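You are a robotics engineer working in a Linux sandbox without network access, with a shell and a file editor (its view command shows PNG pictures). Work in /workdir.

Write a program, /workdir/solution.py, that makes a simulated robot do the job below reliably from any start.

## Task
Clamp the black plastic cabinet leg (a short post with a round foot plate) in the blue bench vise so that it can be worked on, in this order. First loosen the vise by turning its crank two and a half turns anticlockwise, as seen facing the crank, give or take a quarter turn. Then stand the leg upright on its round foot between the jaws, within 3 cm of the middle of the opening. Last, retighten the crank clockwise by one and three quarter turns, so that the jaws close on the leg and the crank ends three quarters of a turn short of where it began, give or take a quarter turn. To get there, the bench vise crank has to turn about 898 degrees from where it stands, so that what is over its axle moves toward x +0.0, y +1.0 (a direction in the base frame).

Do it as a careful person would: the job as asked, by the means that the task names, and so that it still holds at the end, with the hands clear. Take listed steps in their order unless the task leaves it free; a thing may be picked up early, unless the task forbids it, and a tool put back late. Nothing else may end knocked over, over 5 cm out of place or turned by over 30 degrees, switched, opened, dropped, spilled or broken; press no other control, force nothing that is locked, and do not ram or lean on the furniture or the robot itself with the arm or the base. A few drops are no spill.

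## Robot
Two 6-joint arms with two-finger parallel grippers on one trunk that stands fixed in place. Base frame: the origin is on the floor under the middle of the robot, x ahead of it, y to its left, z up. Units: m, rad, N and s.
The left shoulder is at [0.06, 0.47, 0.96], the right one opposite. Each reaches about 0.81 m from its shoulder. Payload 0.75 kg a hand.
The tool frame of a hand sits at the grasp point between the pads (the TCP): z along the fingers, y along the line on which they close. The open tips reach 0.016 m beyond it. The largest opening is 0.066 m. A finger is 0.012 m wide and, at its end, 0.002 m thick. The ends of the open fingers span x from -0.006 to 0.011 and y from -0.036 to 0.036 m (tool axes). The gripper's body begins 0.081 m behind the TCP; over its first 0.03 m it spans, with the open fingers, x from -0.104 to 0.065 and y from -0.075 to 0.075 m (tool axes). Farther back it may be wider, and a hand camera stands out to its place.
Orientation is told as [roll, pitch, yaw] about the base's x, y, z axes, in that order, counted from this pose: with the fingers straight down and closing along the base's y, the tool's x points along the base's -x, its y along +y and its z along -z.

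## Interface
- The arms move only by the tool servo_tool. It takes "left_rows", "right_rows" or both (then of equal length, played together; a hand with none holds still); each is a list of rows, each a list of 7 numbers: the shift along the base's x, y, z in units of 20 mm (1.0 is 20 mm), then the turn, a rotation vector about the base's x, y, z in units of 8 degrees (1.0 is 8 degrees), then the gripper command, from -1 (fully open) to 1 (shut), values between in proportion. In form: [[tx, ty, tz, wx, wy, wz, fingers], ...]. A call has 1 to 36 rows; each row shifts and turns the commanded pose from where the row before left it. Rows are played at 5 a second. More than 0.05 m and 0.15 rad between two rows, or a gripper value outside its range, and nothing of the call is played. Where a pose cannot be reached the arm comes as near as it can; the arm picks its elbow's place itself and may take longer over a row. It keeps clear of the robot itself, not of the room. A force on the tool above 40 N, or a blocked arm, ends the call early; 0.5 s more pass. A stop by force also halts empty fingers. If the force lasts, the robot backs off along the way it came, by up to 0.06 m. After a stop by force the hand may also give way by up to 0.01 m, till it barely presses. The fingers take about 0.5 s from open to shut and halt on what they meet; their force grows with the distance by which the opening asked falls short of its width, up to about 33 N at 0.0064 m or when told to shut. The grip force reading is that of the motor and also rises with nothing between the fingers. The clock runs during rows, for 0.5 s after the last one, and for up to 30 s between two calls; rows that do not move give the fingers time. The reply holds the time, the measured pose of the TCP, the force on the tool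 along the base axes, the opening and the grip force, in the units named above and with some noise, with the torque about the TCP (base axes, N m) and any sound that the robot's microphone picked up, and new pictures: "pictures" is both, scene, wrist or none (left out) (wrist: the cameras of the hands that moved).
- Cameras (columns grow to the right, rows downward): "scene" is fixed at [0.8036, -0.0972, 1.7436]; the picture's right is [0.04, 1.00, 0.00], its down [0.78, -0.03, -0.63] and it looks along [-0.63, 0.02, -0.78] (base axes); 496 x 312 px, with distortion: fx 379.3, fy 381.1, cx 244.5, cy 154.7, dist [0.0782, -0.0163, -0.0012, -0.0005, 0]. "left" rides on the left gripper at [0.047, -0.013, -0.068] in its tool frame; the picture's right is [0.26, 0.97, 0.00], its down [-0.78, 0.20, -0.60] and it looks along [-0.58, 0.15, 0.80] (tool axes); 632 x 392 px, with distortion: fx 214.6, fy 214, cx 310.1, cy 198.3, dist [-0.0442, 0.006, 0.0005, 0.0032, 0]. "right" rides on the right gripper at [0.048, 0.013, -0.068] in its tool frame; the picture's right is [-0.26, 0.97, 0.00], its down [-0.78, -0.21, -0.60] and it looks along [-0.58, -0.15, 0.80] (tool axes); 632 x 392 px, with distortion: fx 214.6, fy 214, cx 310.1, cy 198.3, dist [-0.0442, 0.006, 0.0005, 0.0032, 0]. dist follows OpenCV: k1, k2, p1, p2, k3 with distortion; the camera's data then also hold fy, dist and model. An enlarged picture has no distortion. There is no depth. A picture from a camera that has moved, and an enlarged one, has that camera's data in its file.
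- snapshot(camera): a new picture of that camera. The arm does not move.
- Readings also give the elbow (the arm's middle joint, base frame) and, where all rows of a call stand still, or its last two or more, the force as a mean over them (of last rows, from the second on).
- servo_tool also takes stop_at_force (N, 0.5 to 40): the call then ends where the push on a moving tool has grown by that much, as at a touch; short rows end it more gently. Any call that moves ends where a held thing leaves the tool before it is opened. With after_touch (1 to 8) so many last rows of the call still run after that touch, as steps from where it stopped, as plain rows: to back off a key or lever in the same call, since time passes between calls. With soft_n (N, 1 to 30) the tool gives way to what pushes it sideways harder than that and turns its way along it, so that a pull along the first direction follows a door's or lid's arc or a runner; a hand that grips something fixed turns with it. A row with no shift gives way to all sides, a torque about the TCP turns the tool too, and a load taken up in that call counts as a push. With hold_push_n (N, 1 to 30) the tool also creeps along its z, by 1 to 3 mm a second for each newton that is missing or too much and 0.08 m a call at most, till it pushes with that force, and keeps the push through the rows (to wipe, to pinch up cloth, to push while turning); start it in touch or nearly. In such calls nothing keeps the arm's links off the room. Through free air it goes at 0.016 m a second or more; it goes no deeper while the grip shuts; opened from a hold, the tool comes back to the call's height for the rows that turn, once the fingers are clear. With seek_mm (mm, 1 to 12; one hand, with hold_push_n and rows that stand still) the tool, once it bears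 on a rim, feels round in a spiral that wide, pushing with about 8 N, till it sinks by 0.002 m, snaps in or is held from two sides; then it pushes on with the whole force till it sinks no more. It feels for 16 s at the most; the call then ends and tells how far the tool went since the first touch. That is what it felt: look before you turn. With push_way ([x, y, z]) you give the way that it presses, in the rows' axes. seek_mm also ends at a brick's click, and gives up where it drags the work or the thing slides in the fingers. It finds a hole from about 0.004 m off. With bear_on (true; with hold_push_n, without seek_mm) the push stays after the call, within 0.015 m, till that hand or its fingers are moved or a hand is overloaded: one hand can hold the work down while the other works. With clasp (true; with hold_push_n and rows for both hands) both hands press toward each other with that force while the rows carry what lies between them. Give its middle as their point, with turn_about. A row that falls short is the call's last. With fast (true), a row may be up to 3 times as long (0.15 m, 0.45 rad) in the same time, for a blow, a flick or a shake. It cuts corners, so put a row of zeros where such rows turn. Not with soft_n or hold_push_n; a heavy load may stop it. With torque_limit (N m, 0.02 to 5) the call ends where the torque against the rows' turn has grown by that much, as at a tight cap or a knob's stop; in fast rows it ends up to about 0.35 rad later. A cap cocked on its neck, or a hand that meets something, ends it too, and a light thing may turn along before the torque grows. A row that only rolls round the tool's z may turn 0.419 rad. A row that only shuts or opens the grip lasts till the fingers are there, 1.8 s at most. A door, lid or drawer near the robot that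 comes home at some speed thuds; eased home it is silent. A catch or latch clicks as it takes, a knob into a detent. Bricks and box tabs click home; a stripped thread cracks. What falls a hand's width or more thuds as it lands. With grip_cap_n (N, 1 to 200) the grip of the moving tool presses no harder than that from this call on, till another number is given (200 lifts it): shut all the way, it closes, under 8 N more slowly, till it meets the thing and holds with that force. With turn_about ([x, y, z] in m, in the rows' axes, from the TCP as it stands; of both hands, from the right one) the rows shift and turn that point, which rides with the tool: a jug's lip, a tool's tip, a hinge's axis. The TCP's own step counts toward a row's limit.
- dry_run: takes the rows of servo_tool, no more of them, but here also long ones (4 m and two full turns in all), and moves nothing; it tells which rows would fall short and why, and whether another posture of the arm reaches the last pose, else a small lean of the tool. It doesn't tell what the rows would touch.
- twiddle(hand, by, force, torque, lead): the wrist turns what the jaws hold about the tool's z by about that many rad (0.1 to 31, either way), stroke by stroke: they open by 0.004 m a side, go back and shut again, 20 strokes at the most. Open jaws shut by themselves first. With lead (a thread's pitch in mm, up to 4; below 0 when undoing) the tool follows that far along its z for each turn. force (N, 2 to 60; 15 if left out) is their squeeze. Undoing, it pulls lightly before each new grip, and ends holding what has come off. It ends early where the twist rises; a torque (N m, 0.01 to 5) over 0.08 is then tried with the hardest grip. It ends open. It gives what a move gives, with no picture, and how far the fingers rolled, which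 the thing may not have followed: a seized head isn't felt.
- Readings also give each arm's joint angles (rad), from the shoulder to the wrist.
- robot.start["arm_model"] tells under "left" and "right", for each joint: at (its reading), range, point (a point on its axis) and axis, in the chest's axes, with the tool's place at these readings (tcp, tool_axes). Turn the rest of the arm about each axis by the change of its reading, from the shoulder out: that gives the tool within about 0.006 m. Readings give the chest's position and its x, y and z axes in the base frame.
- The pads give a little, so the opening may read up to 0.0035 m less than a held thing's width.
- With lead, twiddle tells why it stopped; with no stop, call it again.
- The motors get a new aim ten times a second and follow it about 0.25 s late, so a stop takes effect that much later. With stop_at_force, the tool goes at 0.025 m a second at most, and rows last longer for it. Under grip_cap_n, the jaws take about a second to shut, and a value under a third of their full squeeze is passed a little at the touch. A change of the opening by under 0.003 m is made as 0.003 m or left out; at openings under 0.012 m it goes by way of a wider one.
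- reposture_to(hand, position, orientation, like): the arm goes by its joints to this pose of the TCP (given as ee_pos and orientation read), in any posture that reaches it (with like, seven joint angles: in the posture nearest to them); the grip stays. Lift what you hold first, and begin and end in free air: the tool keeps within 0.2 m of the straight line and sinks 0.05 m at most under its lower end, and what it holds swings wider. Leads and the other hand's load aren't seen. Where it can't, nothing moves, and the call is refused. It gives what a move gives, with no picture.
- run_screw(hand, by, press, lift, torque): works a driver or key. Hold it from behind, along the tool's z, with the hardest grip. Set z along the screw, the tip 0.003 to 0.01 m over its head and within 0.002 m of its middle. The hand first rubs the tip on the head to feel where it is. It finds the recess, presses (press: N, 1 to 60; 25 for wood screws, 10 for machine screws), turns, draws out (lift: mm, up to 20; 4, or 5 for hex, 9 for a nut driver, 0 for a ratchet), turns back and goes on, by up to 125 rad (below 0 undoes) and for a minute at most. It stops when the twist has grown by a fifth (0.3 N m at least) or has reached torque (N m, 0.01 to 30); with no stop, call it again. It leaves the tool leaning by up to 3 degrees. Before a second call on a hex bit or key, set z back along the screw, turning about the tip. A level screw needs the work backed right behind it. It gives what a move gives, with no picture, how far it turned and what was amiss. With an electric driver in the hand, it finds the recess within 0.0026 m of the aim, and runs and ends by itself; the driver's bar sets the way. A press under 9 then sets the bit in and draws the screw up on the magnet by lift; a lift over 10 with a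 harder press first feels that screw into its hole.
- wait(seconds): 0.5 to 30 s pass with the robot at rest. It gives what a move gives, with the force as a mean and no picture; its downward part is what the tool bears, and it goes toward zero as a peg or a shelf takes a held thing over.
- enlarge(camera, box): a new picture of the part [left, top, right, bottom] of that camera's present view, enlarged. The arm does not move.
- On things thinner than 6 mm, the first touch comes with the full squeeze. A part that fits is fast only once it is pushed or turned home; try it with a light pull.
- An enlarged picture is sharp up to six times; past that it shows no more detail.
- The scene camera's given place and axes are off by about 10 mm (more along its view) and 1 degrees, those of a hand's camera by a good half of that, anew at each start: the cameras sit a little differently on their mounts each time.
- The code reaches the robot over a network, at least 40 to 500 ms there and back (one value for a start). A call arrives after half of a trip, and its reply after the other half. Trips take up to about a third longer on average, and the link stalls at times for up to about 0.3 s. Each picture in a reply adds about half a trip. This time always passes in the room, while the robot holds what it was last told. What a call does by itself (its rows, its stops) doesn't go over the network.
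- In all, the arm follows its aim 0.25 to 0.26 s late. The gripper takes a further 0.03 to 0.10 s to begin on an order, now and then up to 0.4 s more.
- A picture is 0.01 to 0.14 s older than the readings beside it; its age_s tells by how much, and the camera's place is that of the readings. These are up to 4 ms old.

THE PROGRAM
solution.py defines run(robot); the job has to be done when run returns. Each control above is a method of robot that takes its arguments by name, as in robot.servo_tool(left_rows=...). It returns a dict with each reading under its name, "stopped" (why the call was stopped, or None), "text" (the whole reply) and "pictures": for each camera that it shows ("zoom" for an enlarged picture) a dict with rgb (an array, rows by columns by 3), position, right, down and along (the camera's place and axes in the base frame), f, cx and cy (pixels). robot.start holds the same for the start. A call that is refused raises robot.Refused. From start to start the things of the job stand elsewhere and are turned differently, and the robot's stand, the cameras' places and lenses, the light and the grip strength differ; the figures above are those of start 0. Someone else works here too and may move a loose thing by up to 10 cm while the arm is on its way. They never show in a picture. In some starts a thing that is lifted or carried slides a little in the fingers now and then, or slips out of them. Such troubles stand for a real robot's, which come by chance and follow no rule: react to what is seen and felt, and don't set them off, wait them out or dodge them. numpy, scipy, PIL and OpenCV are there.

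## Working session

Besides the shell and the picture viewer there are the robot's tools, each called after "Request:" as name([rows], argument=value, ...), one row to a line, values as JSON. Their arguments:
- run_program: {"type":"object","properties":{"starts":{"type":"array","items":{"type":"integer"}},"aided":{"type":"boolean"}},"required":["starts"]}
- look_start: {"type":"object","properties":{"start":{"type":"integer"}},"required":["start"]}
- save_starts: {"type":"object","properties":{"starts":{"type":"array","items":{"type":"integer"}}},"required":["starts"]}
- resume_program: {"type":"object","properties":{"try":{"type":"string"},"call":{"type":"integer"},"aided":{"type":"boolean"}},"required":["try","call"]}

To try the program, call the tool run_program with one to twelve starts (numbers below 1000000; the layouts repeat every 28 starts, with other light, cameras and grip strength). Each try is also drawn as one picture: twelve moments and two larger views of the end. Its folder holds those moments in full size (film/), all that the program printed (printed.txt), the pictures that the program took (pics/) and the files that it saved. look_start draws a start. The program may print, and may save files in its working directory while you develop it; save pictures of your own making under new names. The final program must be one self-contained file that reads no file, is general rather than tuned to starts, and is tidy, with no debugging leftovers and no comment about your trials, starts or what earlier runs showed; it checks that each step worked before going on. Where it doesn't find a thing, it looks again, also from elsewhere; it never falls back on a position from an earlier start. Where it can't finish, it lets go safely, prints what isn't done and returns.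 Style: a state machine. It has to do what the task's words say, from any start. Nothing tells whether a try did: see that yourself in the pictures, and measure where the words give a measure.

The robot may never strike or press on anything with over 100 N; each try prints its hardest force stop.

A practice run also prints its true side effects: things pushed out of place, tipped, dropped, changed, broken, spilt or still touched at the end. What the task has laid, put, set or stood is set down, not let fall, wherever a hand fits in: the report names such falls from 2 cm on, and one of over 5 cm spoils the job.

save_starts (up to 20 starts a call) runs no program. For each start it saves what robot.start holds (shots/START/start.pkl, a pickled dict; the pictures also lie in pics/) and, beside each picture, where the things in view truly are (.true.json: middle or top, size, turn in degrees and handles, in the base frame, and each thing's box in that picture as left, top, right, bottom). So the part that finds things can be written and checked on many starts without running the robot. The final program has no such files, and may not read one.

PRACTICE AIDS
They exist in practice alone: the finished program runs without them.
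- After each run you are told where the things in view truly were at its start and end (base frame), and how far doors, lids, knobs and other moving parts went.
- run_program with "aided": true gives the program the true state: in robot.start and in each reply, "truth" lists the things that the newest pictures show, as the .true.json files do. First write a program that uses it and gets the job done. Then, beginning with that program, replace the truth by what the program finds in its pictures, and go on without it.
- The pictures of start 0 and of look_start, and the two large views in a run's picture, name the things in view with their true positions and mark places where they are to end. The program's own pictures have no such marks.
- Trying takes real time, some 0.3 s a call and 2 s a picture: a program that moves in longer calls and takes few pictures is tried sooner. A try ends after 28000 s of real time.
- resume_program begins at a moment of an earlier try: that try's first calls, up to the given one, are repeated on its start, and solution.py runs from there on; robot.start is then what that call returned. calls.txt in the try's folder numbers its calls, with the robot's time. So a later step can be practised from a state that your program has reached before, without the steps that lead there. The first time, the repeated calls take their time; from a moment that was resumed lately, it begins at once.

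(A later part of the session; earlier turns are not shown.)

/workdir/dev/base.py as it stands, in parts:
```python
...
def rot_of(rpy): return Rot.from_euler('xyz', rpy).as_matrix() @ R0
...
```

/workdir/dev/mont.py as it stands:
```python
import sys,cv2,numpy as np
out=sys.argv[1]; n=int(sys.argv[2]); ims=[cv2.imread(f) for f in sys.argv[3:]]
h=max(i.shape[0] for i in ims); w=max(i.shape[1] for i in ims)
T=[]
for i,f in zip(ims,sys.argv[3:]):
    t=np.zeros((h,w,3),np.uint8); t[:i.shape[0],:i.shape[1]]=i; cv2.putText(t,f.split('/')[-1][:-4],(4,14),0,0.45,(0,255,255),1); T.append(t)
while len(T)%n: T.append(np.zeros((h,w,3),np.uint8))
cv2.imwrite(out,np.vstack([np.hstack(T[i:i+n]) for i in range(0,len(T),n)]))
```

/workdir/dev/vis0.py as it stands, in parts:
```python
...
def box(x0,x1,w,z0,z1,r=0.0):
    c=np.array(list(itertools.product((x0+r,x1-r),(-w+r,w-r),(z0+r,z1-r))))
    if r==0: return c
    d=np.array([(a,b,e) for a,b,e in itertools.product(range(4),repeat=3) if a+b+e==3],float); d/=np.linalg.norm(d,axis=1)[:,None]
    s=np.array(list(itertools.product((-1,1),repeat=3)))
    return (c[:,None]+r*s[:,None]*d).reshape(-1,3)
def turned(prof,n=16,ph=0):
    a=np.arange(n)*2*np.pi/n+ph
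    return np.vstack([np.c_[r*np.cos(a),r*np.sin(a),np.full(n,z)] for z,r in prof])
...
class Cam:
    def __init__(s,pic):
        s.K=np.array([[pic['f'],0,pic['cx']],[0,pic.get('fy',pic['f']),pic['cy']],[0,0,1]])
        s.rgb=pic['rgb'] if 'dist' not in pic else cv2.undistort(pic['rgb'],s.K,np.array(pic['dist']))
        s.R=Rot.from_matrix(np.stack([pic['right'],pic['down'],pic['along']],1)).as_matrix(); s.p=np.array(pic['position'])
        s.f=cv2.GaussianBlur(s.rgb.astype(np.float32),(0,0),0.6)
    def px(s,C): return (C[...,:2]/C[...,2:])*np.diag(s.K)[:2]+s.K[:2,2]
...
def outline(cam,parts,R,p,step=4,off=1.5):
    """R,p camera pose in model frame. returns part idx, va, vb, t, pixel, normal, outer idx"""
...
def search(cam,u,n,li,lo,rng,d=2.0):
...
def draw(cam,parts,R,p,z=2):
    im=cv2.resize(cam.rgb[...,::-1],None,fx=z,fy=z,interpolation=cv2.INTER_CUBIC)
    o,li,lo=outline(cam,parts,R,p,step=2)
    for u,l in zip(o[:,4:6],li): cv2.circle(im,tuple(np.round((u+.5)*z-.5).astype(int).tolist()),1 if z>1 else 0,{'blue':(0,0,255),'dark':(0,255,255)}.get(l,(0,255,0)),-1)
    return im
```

Request:
run_program(starts=[6,3,2], aided=true)

```text
start 6: the program ran to its end; ended at 30 s after 31 calls; force stops 0; side effects: none; picture: runs/008_start6/film.png
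truly, at the start (base frame, m): bench vise crank middle [0.213, 0.222, 0.899], turned to 3378.0 degrees (shut 0.0, open 4200.0); cabinet leg middle [0.372, 0.054, 0.927], turned -15.0 degrees; bench vise throat top [0.38, 0.25, 0.94], turned -90.0 degrees; staple gun lever middle [0.392, -0.325, 1.006], turned to -0.0 degrees (shut 0.0, open 19.0); bench vise jaw middle [0.356, 0.25, 0.953], slid to 0.0563 (shut 0.0, open 0.07); staple gun middle [0.39, -0.34, 0.932], turned -98.0 degrees; brad nailer trigger middle [0.52, -0.678, 0.91], slid to -0.0 (shut 0.0, open 0.008); brad nailer middle [0.549, -0.692, 0.91], turned -90.0 degrees; stud finder switch middle [0.613, -0.365, 0.916], slid to 0.0 (shut 0.0, open 0.014); brad box middle [0.64, -0.54, 0.894], turned -100.0 degrees; stud finder middle [0.64, -0.37, 0.896], turned -100.0 degrees
truly, at the end (base frame, m): bench vise crank middle [0.213, 0.222, 0.899], turned to 3378.0 degrees (shut 0.0, open 4200.0); cabinet leg middle [0.372, 0.054, 0.927], turned -15.0 degrees; bench vise throat top [0.38, 0.25, 0.94], turned -90.0 degrees; bench vise jaw middle [0.356, 0.25, 0.953], slid to 0.0563 (shut 0.0, open 0.07); staple gun lever middle [0.392, -0.325, 1.006], turned to -0.0 degrees (shut 0.0, open 19.0); staple gun middle [0.39, -0.34, 0.932], turned -98.0 degrees; brad nailer trigger middle [0.52, -0.678, 0.91], slid to -0.0 (shut 0.0, open 0.008); brad nailer middle [0.549, -0.692, 0.91], turned -90.0 degrees; stud finder switch middle [0.613, -0.365, 0.916], slid to 0.0 (shut 0.0, open 0.014); brad box middle [0.64, -0.54, 0.894], turned -100.0 degrees; stud finder middle [0.64, -0.37, 0.896], turned -100.0 degrees
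truly, parts that move: bench vise crank turns from 0 (shut) to 4200 (open) degrees: 3378 at the start, 3378 to 3378 on the way, 3378 at the end; staple gun lever turns from 0 (shut) to 19 (open) degrees: -0 at the start, -0 to -0 on the way, -0 at the end; bench vise jaw slides from 0 (shut) to 70 (open) mm: 56.3 at the start, 56.3 to 56.3 on the way, 56.3 at the end; brad nailer trigger slides from 0 (shut) to 8 (open) mm: -0 at the start, -0 to -0 on the way, -0 at the end; stud finder switch slides from 0 (shut) to 14 (open) mm: 0 at the start, 0 to 0 on the way, 0 at the end; hinge borer switch slides from 0 (shut) to 14 (open) mm: -0 at the start, -0 to -0 on the way, -0 at the end; laser measure switch slides from 0 (shut) to 14 (open) mm: 0 at the start, 0 to 0 on the way, 0 at the end; laser measure measure key slides from 0 (shut) to 3 (open) mm: -0 at the start, -0 to -0 on the way, -0 at the end

start 3: the program ran to its end; ended at 32 s after 31 calls; force stops 0; side effects: none; picture: runs/008_start3/film.png
truly, at the start (base frame, m): bench vise crank middle [0.363, 0.172, 0.899], turned to 3378.0 degrees (shut 0.0, open 4200.0); cabinet leg middle [0.55, -0.028, 0.927], turned -115.0 degrees; bench vise throat top [0.53, 0.2, 0.94], turned -90.0 degrees; bench vise jaw middle [0.506, 0.2, 0.953], slid to 0.0563 (shut 0.0, open 0.07); staple gun lever middle [0.542, -0.375, 1.006], turned to -0.0 degrees (shut 0.0, open 19.0); staple gun middle [0.54, -0.39, 0.932], turned -98.0 degrees
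truly, at the end (base frame, m): bench vise crank middle [0.363, 0.172, 0.899], turned to 3378.0 degrees (shut 0.0, open 4200.0); cabinet leg middle [0.55, -0.028, 0.927], turned -115.0 degrees; bench vise throat top [0.53, 0.2, 0.94], turned -90.0 degrees; bench vise jaw middle [0.506, 0.2, 0.953], slid to 0.0563 (shut 0.0, open 0.07); staple gun lever middle [0.542, -0.375, 1.006], turned to -0.0 degrees (shut 0.0, open 19.0); staple gun middle [0.54, -0.39, 0.932], turned -98.0 degrees
truly, parts that move: bench vise crank turns from 0 (shut) to 4200 (open) degrees: 3378 at the start, 3378 to 3378 on the way, 3378 at the end; bench vise jaw slides from 0 (shut) to 70 (open) mm: 56.3 at the start, 56.3 to 56.3 on the way, 56.3 at the end; staple gun lever turns from 0 (shut) to 19 (open) degrees: -0 at the start, -0 to -0 on the way, -0 at the end; laser measure switch slides from 0 (shut) to 14 (open) mm: 0 at the start, 0 to 0 on the way, 0 at the end; laser measure measure key slides from 0 (shut) to 3 (open) mm: -0 at the start, -0 to -0 on the way, -0 at the end; hinge borer feed lever turns from 0 (shut) to 60 (open) degrees: -0 at the start, -0 to -0 on the way, -0 at the end

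start 2: the program ran to its end; ended at 34 s after 31 calls; force stops 0; side effects: none; picture: runs/008_start2/film.png
truly, at the start (base frame, m): bench vise crank middle [0.313, 0.272, 0.899], turned to 3378.0 degrees (shut 0.0, open 4200.0); cabinet leg middle [0.501, 0.109, 0.927], turned 167.0 degrees; bench vise throat top [0.48, 0.3, 0.94], turned -90.0 degrees; bench vise jaw middle [0.456, 0.3, 0.953], slid to 0.0563 (shut 0.0, open 0.07); staple gun lever middle [0.492, -0.275, 1.006], turned to -0.0 degrees (shut 0.0, open 19.0); staple gun middle [0.49, -0.29, 0.932], turned -98.0 degrees; hinge borer feed lever middle [0.648, 0.655, 1.224], turned to -0.0 degrees (shut 0.0, open 60.0); brad nailer trigger middle [0.62, -0.628, 0.91], slid to -0.0 (shut 0.0, open 0.008); brad nailer middle [0.649, -0.642, 0.91], turned -90.0 degrees
truly, at the end (base frame, m): bench vise crank middle [0.313, 0.272, 0.899], turned to 3378.0 degrees (shut 0.0, open 4200.0); cabinet leg middle [0.501, 0.109, 0.927], turned 167.0 degrees; bench vise throat top [0.48, 0.3, 0.94], turned -90.0 degrees; bench vise jaw middle [0.456, 0.3, 0.953], slid to 0.0563 (shut 0.0, open 0.07); staple gun lever middle [0.492, -0.275, 1.006], turned to -0.0 degrees (shut 0.0, open 19.0); staple gun middle [0.49, -0.29, 0.932], turned -98.0 degrees; brad nailer trigger middle [0.62, -0.628, 0.91], slid to -0.0 (shut 0.0, open 0.008); laser measure switch middle [0.663, 0.075, 0.912], slid to 0.0 (shut 0.0, open 0.014); brad nailer middle [0.649, -0.642, 0.91], turned -90.0 degrees
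truly, parts that move: bench vise crank turns from 0 (shut) to 4200 (open) degrees: 3378 at the start, 3378 to 3378 on the way, 3378 at the end; bench vise jaw slides from 0 (shut) to 70 (open) mm: 56.3 at the start, 56.3 to 56.3 on the way, 56.3 at the end; staple gun lever turns from 0 (shut) to 19 (open) degrees: -0 at the start, -0 to -0 on the way, -0 at the end; hinge borer feed lever turns from 0 (shut) to 60 (open) degrees: -0 at the start, -0 to -0 on the way, -0 at the end; brad nailer trigger slides from 0 (shut) to 8 (open) mm: -0 at the start, -0 to -0 on the way, -0 at the end; laser measure switch slides from 0 (shut) to 14 (open) mm: 0 at the start, 0 to 0 on the way, 0 at the end; laser measure measure key slides from 0 (shut) to 3 (open) mm: -0 at the start, -0 to -0 on the way, -0 at the end
```

```bash
cd /workdir; cut -c1-900 runs/008_start6/out.txt; grep -v '^go' runs/008_start2/out.txt | cut -c1-300; python3 dev/mont.py v/a.png 4 $(ls runs/008_start6/pics/*left.png | sed -n '3,15p'); python3 -c "
import cv2; i=cv2.imread('v/a.png'); cv2.imwrite('v/a.png',cv2.resize(i,None,fx=.7,fy=.7,interpolation=cv2.INTER_AREA))"
```

```text
go [0.31 0.23 1.16] err [-0.9  3.2 -1.4] [0.1 0.7 0.8] F [-9.2, 8.7, -10.2] q [0.7, -0.094, 0.0, 1.356, 0.106, 1.745, -0.571] t 7.8 None
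go [0.31 0.27 1.14] err [ 2.1 -2.6 -4.6] [ 0.6  1.5 -0.2] F [9.5, -5.6, 8.8] q [0.524, -0.253, 0.0, 1.627, 0.25, 1.546, -0.764] t 9.5 None
go [0.36 0.27 1.09] err [-2.4  0.6  3.8] [-0.   0.1 -0. ] F [0.4, -0.5, 6.0] q [0.403, -0.194, 0.0, 1.735, 0.351, 1.337, -0.944] t 11.5 None
go [0.4  0.25 1.04] err [-1.5 -0.4  2.7] [-0.1  0.2 -0.4] F [1.8, -1.0, 6.8] q [0.375, -0.063, 0.0, 1.792, 0.466, 1.131, -1.082] t 13.4 None
go [0.4  0.25 1.04] err [ 0.3 -1.4 -9. ] [ 0.4  1.9 -0.9] F [12.8, -5.8, 1.2] q [0.344, -0.171, 0.0, 2.049, 0.717, 0.792, -1.103] t 15.3 None
go [0.36 0.25 1.11] err [-2.4  0.5 -2.1] [-0.1 -0.1 -0. ] F [-9.1, 8.6, -9.7] q [0.695, -0.049, 0.0, 1.48, -0.112, 1.574, 0.686] t 18.7 None
go [0.216 0.25  1.13 ] err [ 2.8 -3.2 -1.7] [0.5 0.  0.1] F [7.1, -9.7, 6.7] q [1.066, -0.316, 0.0, 1.681, -0.157, 1.698, 1.04] t 21.0 None
go [0.166 0.25  1.08 ] err [-0.8 -1.6 -0.6] [ 1.  -0.2  0. ] F [0.2, -10.5, 6.3] q [1.614, -0.443, 0.0, 2.061, -0.613, 1.573, 1.623] t 23.3 None
go [0.156 0.31  0.99 ] err [-1.3  1.2  1.6] [ 0.7 -0.6  0.2] F [-0.2, -9.7, 4.3] q [1.703, -0.618, 0.0, 2.475, -0.62, 1.426, 1.841] t 25.4 None
go [0.156 0.19  0.99 ] err [-2.8  4.8 -0.1] [ 0.4 -0.6  0. ] F [-1.0, 10.6, -1.9] q [1.653, -0.195, 0.0, 2.155, -0.642, 1.311, 1.862] t 27.5 None
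go [0.156 0.19  0.93 ] err [-2.4  0.8  6.1] [-0.2 -0.6  0. ] F [-2.2, -1.5, 6.9] q [1.651, -0.099, 0.0, 2.257, -0.691, 1.143, 1.998] t 29.3 None
25 0 every row is in reach
25 -0.012 left hand would fall short: row 13, 14, 15, 16 (row 13: the arm would meet the robot's body; short by 0.004 m and 0.0 rad; another posture of the arm reaches the last pose)
35 0 left hand would fall short: row 15 (row 15: the arm would meet the robot's body; short by 0.024 m and 0.0 rad; another posture of the arm reaches the last pose)
35 -0.012 left hand would fall short: row 13, 14, 15 (row 13: the arm would meet the robot's body; short by 0.006 m and 0.0 rad; another posture of the arm reaches the last pose)
45 0 every row is in reach
45 -0.012 left hand would fall short: row 13, 14, 15, 16 (row 13: the arm would meet the robot's body; short by 0.004 m and 0.0 rad; another posture of the arm reaches the last pose)
{'stopped': None, 'text': "left hand would fall short: row 13, 14, 15, 16 (row 13: the arm would meet the robot's body; short by 0.004 m and 0.0 rad; another posture of the arm reaches the last pose)", 'left hand would fall short': "row 13, 14, 15, 16 (row 13: the arm would meet the robot's body; short by 0.004 m and 0.0 rad; another posture of the arm reaches the last pose)", 'pictures': {}}
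25 0 every row is in reach
25 -0.012 every row is in reach
35 0 every row is in reach
35 -0.012 every row is in reach
45 0 every row is in reach
45 -0.012 every row is in reach
{'stopped': None, 'text': 'every row is in reach', 'every row is in reach': '', 'pictures': {}}
```

View /workdir/v/a.png

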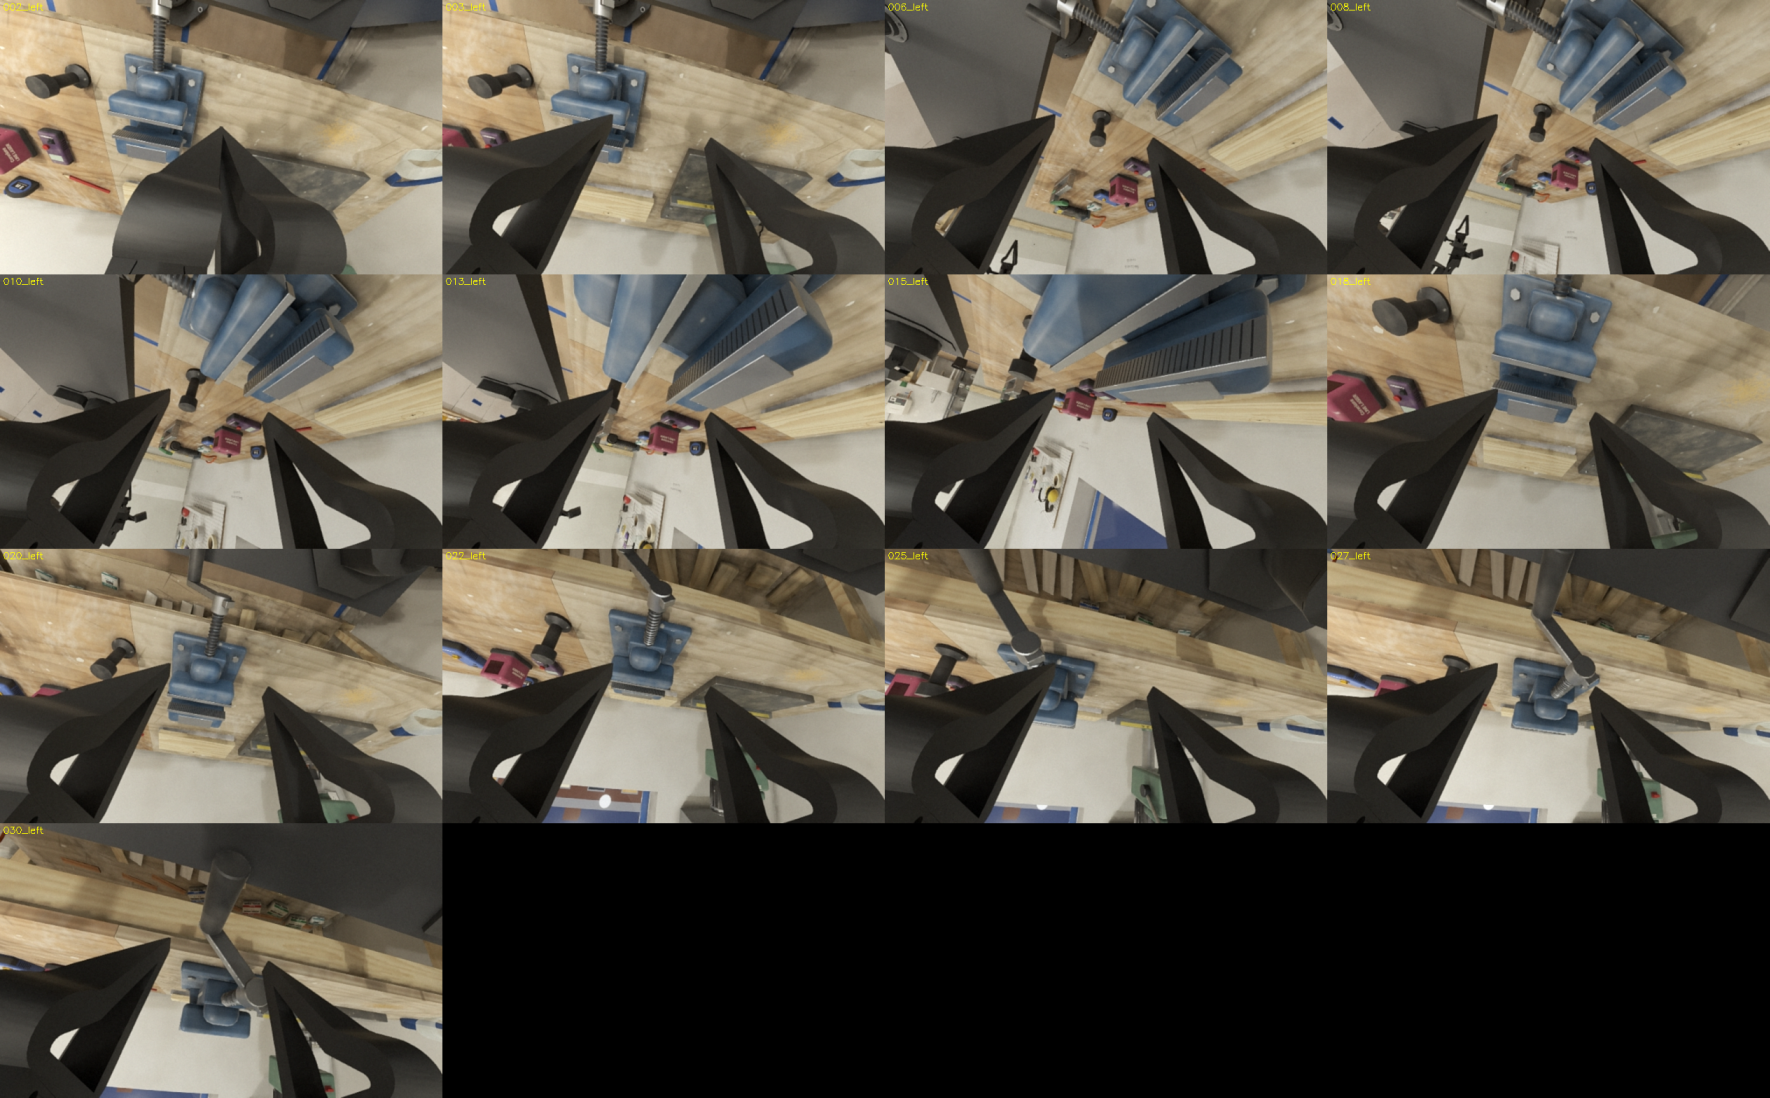

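```bash
cd /workdir; cat > dev/f1.py <<'EOF'
import sys,pickle,json; sys.path.insert(0,'dev')
from vis0 import *
from base import rot_of
from scipy.optimize import minimize
F0=dict(ax=10.,ay=-4.,az=16.,bx=-1.,by=-4.,bz=16.,t=2.,dx=22.,dy=-1.5,dz=-33.,T=20.,cx=-16.,cy=0.,cz=-43.,ex=22.,ez=-42.,er=7.,ey0=-0.5,ey1=22.)
def finger(P,w):
    q=type('Q',(),{k:v/1000 for k,v in P.items()})
    prong=np.array([[q.ax,q.ay,q.az],[q.bx,q.by,q.bz],[q.ax,q.ay+q.t,q.az],[q.bx,q.by+q.t,q.bz],[q.dx,q.dy,q.dz],[q.dx,q.dy+q.T,q.dz],[q.cx,q.cy,q.cz],[q.cx,q.cy+q.T,q.cz]])
    bulge=turned([(q.ey0,q.er),(q.ey1,q.er)],20)[:,[0,2,1]]+[q.ex,0,q.ez]
    heel=box(-0.009,0.022,0.011,-0.056,-0.04)+[0,0.012,0]
    return [('dark',(v+[0,w/2,0])*[1,s,1]) for s in (-1,1) for v in (prong,bulge)]+[('heel',(heel+[0,w/2,0])*[1,s,1]) for s in (-1,1)]
G=[]
def add(reps,h):
    r=reps[0]; cs=[(Cam(x['pictures'][h]),x[h+'_gripper_width']) for x in reps]
    Rt=rot_of(r[h+'_orientation']); c=cs[0][0]
    G.append((cs,Rt.T@c.R,np.array([0.047,-0.013,-0.068]) if h=='left' else np.array([0.048,0.013,-0.068])))
for s in (6,3,2):
    L=pickle.load(open(f'runs/008_start{s}/log.pkl','rb'))
    for h in ('left','right'): add([r for r in L if r.get('tag')=='fing'],h)
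for s in range(40):
    if s in (6,3,2): continue
    r=pickle.load(open(f'shots/{s}/start.pkl','rb'))
    for h in ('left','right'): add([r],h)
def mask(cam,parts,R,p,k=4):
    m=np.zeros((cam.rgb.shape[0]//k,cam.rgb.shape[1]//k),np.uint8)
    for l,v in parts:
        C=(v-p)@R; C[:,2]=np.maximum(C[:,2],0.002); u=((cam.px(C)+.5)/k-.5)*16
        cv2.fillConvexPoly(m,cv2.convexHull(u.astype(np.int32)),255,cv2.LINE_AA,4)
    return m/255.
E=[]
for cs,R,p in G:
    cam,w=cs[-1]; g=cv2.resize(cam.f.max(2),None,fx=.25,fy=.25,interpolation=cv2.INTER_AREA); d=np.clip((0.6*np.percentile(g,80)-g)/15,-1,1); d[80:]=0
    parts=finger(F0,w)
    best=min((minimize(lambda e:-(mask(cam,parts,R,p+e/1000)*d).sum(),x0,method='Nelder-Mead',options=dict(initial_simplex=x0+np.vstack([np.zeros(3),4*np.eye(3)]),xatol=.2,fatol=1)) for x0 in (np.zeros(3),np.array([-4.,0,-4]))),key=lambda s:s.fun)
    E.append(np.r_[0,0,0,best.x])
E=np.array(E); print(E.mean(0).round(1),E.std(0).round(1))
names=list(F0); N=len(names); x=np.array([F0[k] for k in names]); xi=x.copy()
def pose(e,R,p): return Rot.from_rotvec(e[:3]/1000).as_matrix()@R,p+e[3:]/1000
for rng in (14,10,8,6,5,4,3,3,3,3):
    A=np.zeros((N+6*len(G),)*2); b=np.zeros(len(A)); med=[]
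    for gi,(cs,R,p) in enumerate(G):
        for cam,w in cs:
            parts=finger(dict(zip(names,x)),w); Rp=pose(E[gi],R,p)
            o,li,lo=outline(cam,parts,*Rp,step=5,off=5); k=(li=='dark')&(lo=='none')&(o[:,4]>40)&(o[:,4]<590)
            base=np.cumsum([0]+[len(v) for l,v in parts])[o[:,0].astype(int)]
            o,li,lo,base=o[k],li[k],lo[k],base[k]
            dd,wt=search(cam,o[:,4:6],o[:,6:8],li,lo,rng); u=o[:,4:6]+dd[:,None]*o[:,6:8]
            def res(z):
                V=np.vstack([v for l,v in finger(dict(zip(names,z[:N])),w)]); R_,p_=pose(z[N:],R,p); t=o[:,3:4]
                return ((cam.px((V[base+o[:,1].astype(int)]*(1-t)+V[base+o[:,2].astype(int)]*t-p_)@R_)-u)*o[:,6:8]).sum(1)
            z=np.r_[x,E[gi]]; r0=res(z); J=np.stack([(res(z+0.01*np.eye(len(z))[i])-r0)/0.01 for i in range(len(z))],1)
            W=wt/(1+(r0/(rng/3))**2)/4; ix=np.r_[np.arange(N),N+6*gi+np.arange(6)]
            A[np.ix_(ix,ix)]+=J.T@(J*W[:,None]); b[ix]-=J.T@(W*r0); med.append(np.median(abs(r0)))
    pr=np.r_[np.full(N,1/3),np.tile([1/8]*3+[1/4]*3,len(G))]**2
    dx=np.linalg.solve(A+np.diag(pr),b-pr*np.r_[x-xi,E.ravel()]); x+=dx[:N]; E+=dx[N:].reshape(-1,6)
    print(rng,np.mean(med).round(2),np.max(med).round(2))
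print({k:round(float(v),1) for k,v in zip(names,x)}); print(E.mean(0).round(1),E.std(0).round(1),abs(E).max(0).round(1)); print(E[:6].round(1))
pickle.dump((dict(zip(names,x)),E),open('dev/F1.pkl','wb'))
ims=[draw(cam,finger(dict(zip(names,x)),w),*pose(E[gi],*G[gi][1:]),z=1) for gi in (0,2,10) for cam,w in (G[gi][0] if gi<6 else [])]
cv2.imwrite('v/a.png',np.vstack([np.hstack(ims[i:i+3]) for i in (0,3)]))
EOF
time python3 dev/f1.py
```

```text
[ 0.   0.   0.  -0.9  0.7 11.5] [0.  0.  0.  5.5 4.8 7.5]
14 3.86 9.9
10 1.08 6.6
8 0.66 4.75
6 0.47 3.34
5 0.41 2.79
4 0.38 2.42
3 0.34 2.27
3 0.34 2.06
3 0.34 2.11
3 0.34 2.0
{'ax': 8.7, 'ay': -0.6, 'az': 15.7, 'bx': -1.0, 'by': -0.7, 'bz': 15.5, 't': 1.7, 'dx': 18.7, 'dy': -0.7, 'dz': -33.5, 'T': 22.5, 'cx': -25.0, 'cy': 5.9, 'cz': -52.1, 'ex': 17.1, 'ez': -48.5, 'er': 10.0, 'ey0': 2.8, 'ey1': 24.9}
[-0.9  0.1 -0.1  0.4  0.4  0.4] [5.3 5.  6.3 5.  3.7 5.7] [13.2 12.5 28.  14.4  9.5 11.9]
[[  1.7  -3.2   4.6  14.4  -0.8  -7.7]
 [-10.2  -4.3   4.8  -2.5  -1.4   4.8]
 [ -0.3  -9.5   3.9  -2.6   6.    1. ]
 [  5.5   1.3  -6.9   5.5   3.1  -2.5]
 [  1.8   7.6  -9.    4.3   0.1  -7.3]
 [  7.   10.2  -6.7  -3.5  -1.5   7.5]]
real	0m10.455s
user	0m10.122s
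sys	0m0.609s
```

View /workdir/v/a.png

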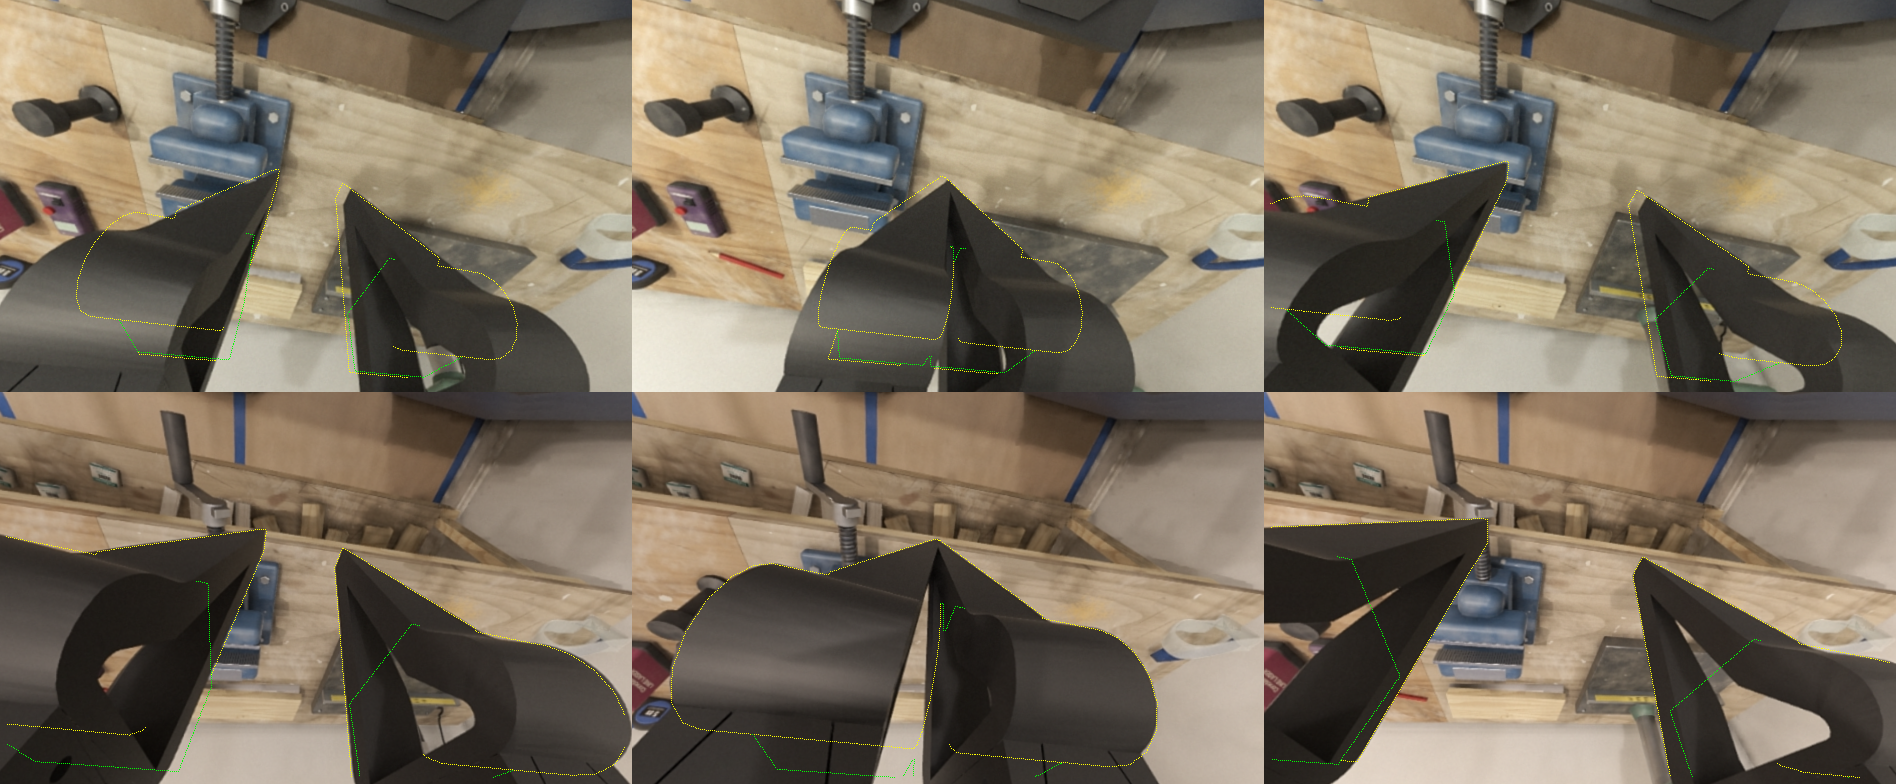

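```bash
cd /workdir; cat > dev/p1_vision.py <<'EOF'
"""Loosen a bench vise, stand a cabinet leg between its jaws and retighten it.

The vise, the leg and the fingers are known shapes. Their outlines are fitted to the
pictures, which tells where the fingertips truly are relative to the work.
Units are metres and radians unless a name says otherwise.
"""
import itertools
from collections import namedtuple

import cv2
import numpy as np
from scipy.spatial import ConvexHull
from scipy.spatial.transform import Rotation

DEG = np.pi / 180
TURN = 2 * np.pi
X, Y, Z = np.eye(3)

# The vise's frame lies on the bench under the middle of the fixed jaw's face, with x along
# the screw, away from the crank. Crank angles count from straight up, anticlockwise as seen
# facing the crank.
BENCH_Z = 0.88
SLIDE_TOP = 0.060
JAW_TOP = 0.110
JAW_HALF_WIDTH = 0.065
AXLE_HEIGHT = 0.050
CRANK_RADIUS = 0.080
CRANK_FACE = -0.180          # the crank arm's outer face, from the moving jaw's face
HANDLE_LENGTH = 0.070
HANDLE_RADIUS = 0.0118
SCREW_LEAD = 0.006

LEG_HEIGHT = 0.095
FOOT_RADIUS = 0.026
HEAD_RADIUS = 0.020
HEAD_BOTTOM = 0.074


# ------------------------------------------------------------------------------- geometry

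def rot(vector):
    return Rotation.from_rotvec(vector).as_matrix()


def rotvec(matrix):
    return Rotation.from_matrix(matrix).as_rotvec()


def unit(vector):
    return vector / np.linalg.norm(vector)


def wrap(angle):
    return (angle + np.pi) % TURN - np.pi


def grid(*axes):
    return np.array(list(itertools.product(*axes)), float)


def span(half, step):
    return np.arange(-half, half + step / 2, step)


# --------------------------------------------------------------------------------- shapes
# A shape is a list of convex parts. The kind of a part says how its edge looks.

Part = namedtuple("Part", "kind points")


def block(x0, x1, half_width, z0, z1, rounding=0.0):
    """A box, symmetric in y, with rounded edges; the sizes are in millimetres."""
    r = rounding
    corners = grid((x0 + r, x1 - r), (r - half_width, half_width - r), (z0 + r, z1 - r))
    if r:
        fan = np.array([unit(d) for d in grid(*[range(4)] * 3) if d.sum() == 3])
        corners = (corners[:, None] + r * grid(*[(-1, 1)] * 3)[:, None] * fan).reshape(-1, 3)
    return corners / 1000


def turned(profile, axis=2, sides=20):
    """A solid of revolution from (place along the axis, radius) pairs in millimetres."""
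    a = np.arange(sides) * TURN / sides
    rings = [np.c_[r * np.cos(a), r * np.sin(a), np.full(sides, h)] for h, r in profile]
    return np.roll(np.vstack(rings), axis + 1, axis=1) / 1000


def moved(shape, rotation=np.eye(3), shift=np.zeros(3)):
    return [Part(kind, points @ rotation.T + shift) for kind, points in shape]


VISE_BODY = [
    Part("blue", block(-129.4, 70.6, 79.7, 0, 19.8, 5.8)),
    Part("blue", block(-119.2, 10, 34.6, 0, 60.3, 3.8)),
    Part("blue", block(1, 50.4, 64.6, 60, 110, 9.4)),
    Part("blue", block(5, 51, 41.6, 0, 80, 12.4)),
    Part("steel", block(0, 7.3, 65.3, 88.4, 110.4)),
    Part("steel", block(16, 49.3, 39.5, 100, 110.6)),
] + [Part("steel", turned([(12, 7), (24.7, 7)], sides=8) + [x, y, 0])
     for x in (-0.1044, 0.0455) for y in (-0.06, 0.06)]
VISE_JAW = [
    Part("blue", block(-35, -1, 64.5, 60, 110, 9)),
    Part("blue", block(-70, -10, 29.4, 45, 89.6, 16.3)),
    Part("steel", block(-7.3, 0, 65.3, 88.4, 110.4)),
]
CRANK = [
    Part("plain", turned([(-160, 9.5), (-40, 9.5)], axis=0)),
    Part("steel", turned([(-181.8, 13.9), (-157.5, 13.9)], axis=0)),
    Part("steel", block(-179.8, -171, 8.7, -19.5, 89.5)),
    Part("dark", turned([(-249.8, 11.8), (-179.8, 11.8)], axis=0) + CRANK_RADIUS * Z),
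]
LEG = [
    Part("dark", turned([(0, 25.9), (7.8, 25.9), (16, 14)])),
    Part("dark", turned([(5, 11.8), (80, 11.8)])),
    Part("dark", turned([(74, 19.9), (95, 19.9)])),
]
FINGER = [
    Part("dark", np.array([[8.7, -0.6, 15.7], [8.7, 1.1, 15.7], [-1, -0.7, 15.5], [-1, 1, 15.5],
                           [18.7, -0.7, -33.5], [18.7, 21.8, -33.5],
                           [-25, 5.9, -52.1], [-25, 28.4, -52.1]]) / 1000),
    Part("dark", turned([(2.8, 10), (24.9, 10)], axis=1) + [0.0171, 0, -0.0485]),
    Part("plain", block(-20, 19, 12, -64, -50) + 0.014 * Y),
]


def vise_shape(gap, angle):
    crank = moved(CRANK, rot(-angle * X), AXLE_HEIGHT * Z)
    return VISE_BODY + moved(VISE_JAW + crank, shift=-gap * X)


def finger_shape(opening):
    """Both fingers in the tool frame."""
    finger = moved(FINGER, shift=opening / 2 * Y)
    return finger + moved(finger, np.diag([1, -1, 1]))


# ------------------------------------------------------------------------------- pictures

class View:
    """An undistorted picture, with the pose of its camera in the base frame."""

    def __init__(self, picture):
        self.focal = np.array([picture["f"], picture.get("fy", picture["f"])])
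        self.centre = np.array([picture["cx"], picture["cy"]])
        rgb = np.ascontiguousarray(picture["rgb"])
        if picture.get("dist") is not None:
            matrix = np.eye(3)
            matrix[:2] = np.c_[np.diag(self.focal), self.centre]
            rgb = cv2.undistort(rgb, matrix, np.array(picture["dist"], float))
        self.colour = cv2.GaussianBlur(rgb.astype(np.float32), (0, 0), 0.6)
        self.free = np.zeros(rgb.shape[:2], np.float32)
        self.free[4:-4, 4:-4] = 1
        axes = np.stack([picture["right"], picture["down"], picture["along"]], 1)
        self.axes = rot(rotvec(axes))
        self.place = np.array(picture["position"], float)
        self.pivot = self.place

    def project(self, points):
        return points[..., :2] / np.maximum(points[..., 2:], 0.002) * self.focal + self.centre

    def rays(self, pixels):
        return np.c_[(pixels - self.centre) / self.focal, np.ones(len(pixels))]

    def relative(self, shape, origin, error=np.zeros(3)):
        """A shape at origin in camera axes, if the camera is truly turned by error."""
        turn = rot(error)
        axes, place = turn @ self.axes, self.pivot + turn @ (self.place - self.pivot)
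        return moved(shape, axes.T, axes.T @ (origin - place))

    def cover(self, shape, margin):
        """Leave out the pixels that a shape, given in camera axes, hides."""
        mask = np.zeros(self.free.shape, np.uint8)
        for _, points in shape:
            cv2.fillConvexPoly(mask, cv2.convexHull(self.project(points).astype(np.int32)), 1)
        self.free[cv2.dilate(mask, np.ones((2 * margin + 1,) * 2, np.uint8)) > 0] = 0


def sample(image, pixels):
    pixels = np.clip(pixels, -10, 5000).astype(np.float32)
    return cv2.remap(image, pixels[..., 0], pixels[..., 1], cv2.INTER_LINEAR)


def first_hit(solids, rays):
    """For each ray from the camera, the number of the first solid that it meets, or -1."""
    nearest, index = np.full(len(rays), np.inf), np.full(len(rays), -1)
    for i, planes in enumerate(solids):
        slope = rays @ planes[:, :3].T + 1e-12
        depth = -planes[:, 3] / slope
        enter = np.where(slope < 0, depth, -np.inf).max(1)
        leave = np.where(slope > 0, depth, np.inf).min(1)
        hit = (enter < leave) & (enter > 0) & (enter < nearest)
        nearest[hit], index[hit] = enter[hit], i
    return index


class Outline:
    """Points along those edges of a shape that show against something of another kind."""

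    def __init__(self, view, shape, step=4.0, clearance=2.0):
        rows, first = [np.zeros((0, 8))], 0
        for i, (kind, points) in enumerate(shape):
            if kind != "plain" and points[:, 2].min() > 0.004:
                pixels = view.project(points)
                a = ConvexHull(pixels).vertices
                b = np.roll(a, -1)
                edge = pixels[b] - pixels[a]
                length = np.linalg.norm(edge, axis=1)
                ends = np.r_[0, np.cumsum(length)]
                along = np.arange(step / 2, ends[-1], step)
                k = np.searchsorted(ends, along) - 1
                t = (along - ends[k]) / length[k]
                near, far = t * points[a[k], 2], (1 - t) * points[b[k], 2]
                rows.append(np.c_[np.full(len(k), i), first + a[k], first + b[k], near / (near + far),
                                  pixels[a[k]] + t[:, None] * edge[k],
                                  edge[k, ::-1] * [1, -1] / length[k, None]])
            first += len(points)
        rows = np.vstack(rows)
        size = np.array(view.free.shape[::-1])
        rows = rows[(abs(rows[:, 4:6] - size / 2) < size).all(1)]
        solids = [ConvexHull(points).equations for _, points in shape]
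        inner = first_hit(solids, view.rays(rows[:, 4:6] - 0.3 * rows[:, 6:]))
        outer = first_hit(solids, view.rays(rows[:, 4:6] + clearance * rows[:, 6:]))
        kinds = np.array([kind for kind, _ in shape] + ["none"])
        keep = (inner == rows[:, 0]) & (kinds[inner] != kinds[outer]) & (kinds[outer] != "plain")
        rows = rows[keep]
        self.part, self.a, self.b = rows[:, :3].astype(int).T
        self.t, self.pixels, self.normals = rows[:, 3:4], rows[:, 4:6], rows[:, 6:]
        self.inner, self.outer = kinds[inner[keep]], kinds[outer[keep]]

    def points(self, shape):
        corners = np.vstack([points for _, points in shape])
        return corners[self.a] * (1 - self.t) + corners[self.b] * self.t

    def slopes(self, build, state, which):
        """How the points move with each of the named numbers of the state."""
        points = self.points(build(state))
        return points, np.array([(self.points(build(state + 1e-5 * d)) - points) / 1e-5
                                 for d in np.eye(len(state))[which]])

    def contrast(self, inside, outside):
        """From -1 to 1: how well the colours on both sides suit each edge (the last axis)."""
        def blueness(c):
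            return (c[..., 2] - c[..., 0]) / (c[..., 2] + c[..., 0] + 20)
        bluer = (blueness(inside) - blueness(outside)) / 0.18
        level = outside.sum(-1) + inside.sum(-1) + 60
        darker = (outside.sum(-1) - inside.sum(-1)) / level / 0.22
        score = np.where(self.inner == "blue", bluer, abs(outside - inside).sum(-1) / level / 0.3)
        score = np.where(self.outer == "blue", -bluer, score)
        dark = np.where(self.outer == "blue", np.maximum(darker, -bluer), darker)
        return np.clip(np.where(self.inner == "dark", dark, score), -1, 1)


def sweep(view, build, state, which, shifts, blur=2.0, step=6.0):
    """Try many shifts of some numbers of the state; return the best state and its score."""
    outline = Outline(view, build(state), step, 2 * blur)
    if len(outline.t) < 8:
        return state, 0.0
    points, slopes = outline.slopes(build, state, which)
    pixels = view.project(points + np.tensordot(shifts, slopes, 1))
    colour = cv2.GaussianBlur(view.colour, (0, 0), blur)
    side = 1.3 * blur * outline.normals
    free = sample(view.free, pixels - side) * sample(view.free, pixels + side)
    score = outline.contrast(sample(colour, pixels - side), sample(colour, pixels + side))
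    scores = (score * free).sum(1) / np.maximum(free.sum(1), 0.6 * len(points))
    best = state.copy()
    best[which] += shifts[scores.argmax()]
    return best, scores.max()


def nearest_edges(view, outline, reach):
    """Along each normal: the distance to the most fitting edge, and a weight for it."""
    s = span(reach + 2, 0.5)
    pixels = outline.pixels + s[:, None, None] * outline.normals
    colour, free = sample(view.colour, pixels), sample(view.free, pixels) > 0.99
    slope = np.linalg.norm(colour[5:-3] - colour[3:-5], axis=2)
    suits = outline.contrast(colour[:-8], colour[8:]).clip(0, 1) * (free[:-8] & free[8:])
    s = s[4:-4]
    score = np.sqrt(slope) * suits * np.exp(-0.5 * (s[:, None] / reach) ** 2)
    j, n = score[1:-1].argmax(0) + 1, np.arange(len(outline.t))
    for _ in range(3):
        j = j + (slope[j + 1, n] > slope[j, n]) - (slope[j - 1, n] > slope[j, n])
        j = j.clip(1, len(s) - 2)
    before, peak, after = slope[j - 1, n], slope[j, n], slope[j + 1, n]
    fine = (0.5 * (before - after) / np.minimum(before - 2 * peak + after, -1e-6)).clip(-1, 1)
    return s[j] + 0.5 * fine, suits[j, n] * (peak / 10).clip(0, 1), free[len(free) // 2]


class Fit(namedtuple("Fit", "state sigma part hits")):
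    """A fitted state, its uncertainty, and which outline points lie on an edge."""

    def support(self, parts=None, least=25):
        hits = self.hits if parts is None else self.hits[np.isin(self.part, parts)]
        return hits.sum() / max(len(hits), least)


def refine(view, build, state, prior, sigma, reaches=(8, 6, 4, 3, 2)):
    """Pull the outline of build(state) onto the picture's edges. Sigma 0 holds a number."""
    state, sigma = np.array(state, float), np.array(sigma, float)
    which = np.flatnonzero(sigma)
    stiffness, left = np.diag(sigma[which] ** -2.0), sigma.copy()
    for reach in reaches:
        outline = Outline(view, build(state))
        if len(outline.t) < 8:
            return Fit(state, sigma, np.zeros(0, int), np.zeros(0, bool))
        distance, weight, free = nearest_edges(view, outline, reach)
        points, slopes = outline.slopes(build, state, which)
        flow = (view.project(points + 1e-5 * slopes) - view.project(points)) / 1e-5
        jacobian = (flow * outline.normals).sum(-1).T
        change = np.zeros(len(which))
        for _ in range(6):
            miss = distance - jacobian @ change
            w = 0.3 * weight / (1 + (miss / (0.35 * reach)) ** 2) ** 2
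            normal = jacobian.T @ (jacobian * w[:, None]) + stiffness
            pull = jacobian.T @ (w * distance) + stiffness @ (prior - state)[which]
            change = np.linalg.solve(normal, pull)
        state[which] += change
        left[which] = np.sqrt(np.diag(np.linalg.inv(normal)))
    hits = (abs(miss) < 1.2) & (weight > 0.25)
    return Fit(state, left, outline.part[free], hits[free])
EOF
cat > dev/dbg.py <<'EOF'
import sys,pickle,json,glob; sys.path.insert(0,'/workdir/dev')
import numpy as np,cv2
np.set_printoptions(suppress=True,linewidth=200)
def tr(rep,name):
    for t in rep.get('truth',[]):
        if t['name']==name: return t
def shot(i):
    s=pickle.load(open(f'/workdir/shots/{i}/start.pkl','rb')); s['truth']=json.load(open(f'/workdir/shots/{i}/pics/000_scene.true.json'))['things']; return s
def draw(V,view,shape,z=1,txt=''):
    im=cv2.resize(view.colour[...,::-1].clip(0,255).astype(np.uint8),None,fx=z,fy=z,interpolation=cv2.INTER_CUBIC)
    fr=cv2.resize(view.free,None,fx=z,fy=z)<0.5; im[fr]=im[fr]*0.6+np.array([40,0,40])
    if shape:
        o=V.Outline(view,shape,3)
        for u,l in zip(o.pixels,o.inner): cv2.circle(im,tuple(np.round((u+.5)*z-.5).astype(int).tolist()),1 if z>1.5 else 0,{'blue':(0,0,255),'dark':(0,255,255)}.get(l,(0,255,0)),-1)
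    cv2.putText(im,txt,(4,im.shape[0]-8),0,0.5,(0,255,0),1)
    return im
def mont(ims,n,out='/workdir/v/a.png',f=1):
    h=max(i.shape[0] for i in ims); w=max(i.shape[1] for i in ims); T=[]
    for i in ims:
        t=np.zeros((h,w,3),np.uint8); t[:i.shape[0],:i.shape[1]]=i; T.append(t)
    while len(T)%n: T.append(np.zeros((h,w,3),np.uint8))
    cv2.imwrite(out,cv2.resize(np.vstack([np.hstack(T[i:i+n]) for i in range(0,len(T),n)]),None,fx=f,fy=f,interpolation=cv2.INTER_AREA))
EOF
cat > dev/f2.py <<'EOF'
from dbg import *
import p1_vision as V
from p1_vision import *
from base import rot_of
F0={'ax': 8.7, 'ay': -0.6, 'az': 15.7, 'bx': -1.0, 'by': -0.7, 'bz': 15.5, 't': 1.7, 'dx': 18.7, 'dy': -0.7, 'dz': -33.5, 'T': 22.5, 'cx': -25.0, 'cy': 5.9, 'cz': -52.1, 'ex': 17.1, 'ez': -48.5, 'er': 10.0, 'ey0': 2.8, 'ey1': 24.9}
def setf(x):
    q=type('Q',(),dict(zip(F0,x)))
    V.FINGER[0]=Part('dark',np.array([[q.ax,q.ay,q.az],[q.bx,q.by,q.bz],[q.ax,q.ay+q.t,q.az],[q.bx,q.by+q.t,q.bz],[q.dx,q.dy,q.dz],[q.dx,q.dy+q.T,q.dz],[q.cx,q.cy,q.cz],[q.cx,q.cy+q.T,q.cz]])/1000)
    V.FINGER[1]=Part('dark',turned([(q.ey0,q.er),(q.ey1,q.er)],axis=1)+[q.ex/1000,0,q.ez/1000])
G=[]
def add(reps,h,tag):
    r=reps[0]; cs=[(View(x['pictures'][h]),x[h+'_gripper_width']) for x in reps]; Rt=rot_of(r[h+'_orientation']); c=cs[0][0]
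    G.append((cs,Rt.T@c.axes,np.array([0.047,-0.013,-0.068]) if h=='left' else np.array([0.048,0.013,-0.068]),tag))
for s in (6,3,2):
    L=pickle.load(open(f'runs/008_start{s}/log.pkl','rb'))
    for h in ('left','right'): add([r for r in L if r.get('tag')=='fing'],h,f'{s}{h}')
for s in range(40):
    if s in (6,3,2): continue
    for h in ('left','right'): add([shot(s)],h,f'{s}{h}')
def builder(R,p,w):
    def build(e):
        A=rot(e[3:6])@R
        if len(e)>6: setf(e[6:]*1000)
        return moved(finger_shape(w),A.T,-A.T@(p+e[:3]))
    return build
x=np.array(list(F0.values()))/1000; xi=x.copy(); N=len(x)
for outer in range(2):
  setf(x*1000); E=[]; S=[]
  for cs,R,p,tag in G:
    v,w=cs[-1]; b=builder(R,p,w)
    e,sc=sweep(v,b,np.zeros(6),[0,1,2],grid(*[span(0.016,0.002)]*3),blur=4,step=12)
    f=refine(v,b,e,np.zeros(6),[.006]*3+[.008]*3,(12,8,6,4,3,2)); E.append(f.state); S.append(f.support())
  E=np.array(E); print(np.sort(S).round(2)[[0,1,2,3,4,5,10,40,70]],[G[i][3] for i in np.argsort(S)[:6]])
  for reach in (5,4,3,3,2,2):
    A=np.zeros((N+6*len(G),)*2); b=np.zeros(len(A))
    for gi,(cs,R,p,tag) in enumerate(G):
        if S[gi]<0.4: continue
        for v,w in cs:
            bd=builder(R,p,w); z=np.r_[E[gi],x]; o=Outline(v,bd(z)); d,wt,fr=nearest_edges(v,o,reach)
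            pts,sl=o.slopes(bd,z,np.arange(len(z))); J=(((v.project(pts+1e-5*sl)-v.project(pts))/1e-5)*o.normals).sum(-1).T
            W=0.3*wt/(1+(d/(reach*.4))**2)**2; ix=np.r_[N+6*gi+np.arange(6),np.arange(N)]
            A[np.ix_(ix,ix)]+=J.T@(J*W[:,None]); b[ix]+=J.T@(W*d)
    pr=np.r_[np.full(N,1/.003),np.tile([1/.005]*3+[1/.007]*3,len(G))]**2
    dx=np.linalg.solve(A+np.diag(pr),b-pr*np.r_[x-xi,E.ravel()]); x+=dx[:N]; E+=dx[N:].reshape(-1,6)
print({k:round(float(v)*1000,1) for k,v in zip(F0,x)}); print((E.mean(0)*1000).round(1),(E.std(0)*1000).round(1),(abs(E).max(0)*1000).round(1))
setf(x*1000)
mont([draw(V,G[i][0][-1][0],builder(G[i][1],G[i][2],G[i][0][-1][1])(E[i]),txt=G[i][3]) for i in list(np.argsort(S)[:5])+[0]],3)
EOF
time python3 dev/f2.py
```

```text
[0.8  0.8  0.82 0.84 0.84 0.85 0.86 0.91 0.95] ['15left', '23right', '2left', '6left', '16left', '26left']
[0.78 0.82 0.84 0.84 0.85 0.85 0.87 0.91 0.95] ['23right', '15left', '6left', '12right', '16left', '2left']
{'ax': 8.5, 'ay': -0.5, 'az': 14.9, 'bx': -1.1, 'by': -0.7, 'bz': 14.6, 't': 1.8, 'dx': 18.5, 'dy': -0.4, 'dz': -34.6, 'T': 22.6, 'cx': -25.0, 'cy': 5.9, 'cz': -52.2, 'ex': 17.4, 'ez': -49.5, 'er': 9.8, 'ey0': 2.4, 'ey1': 24.7}
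[ 0.   0.3  0.1 -0.5 -0.  -0.4] [5.  3.8 5.8 5.1 4.7 4.8] [11.8  9.7 16.6 12.  10.3 14.2]
real	0m30.770s
user	0m45.999s
sys	0m1.462s
```

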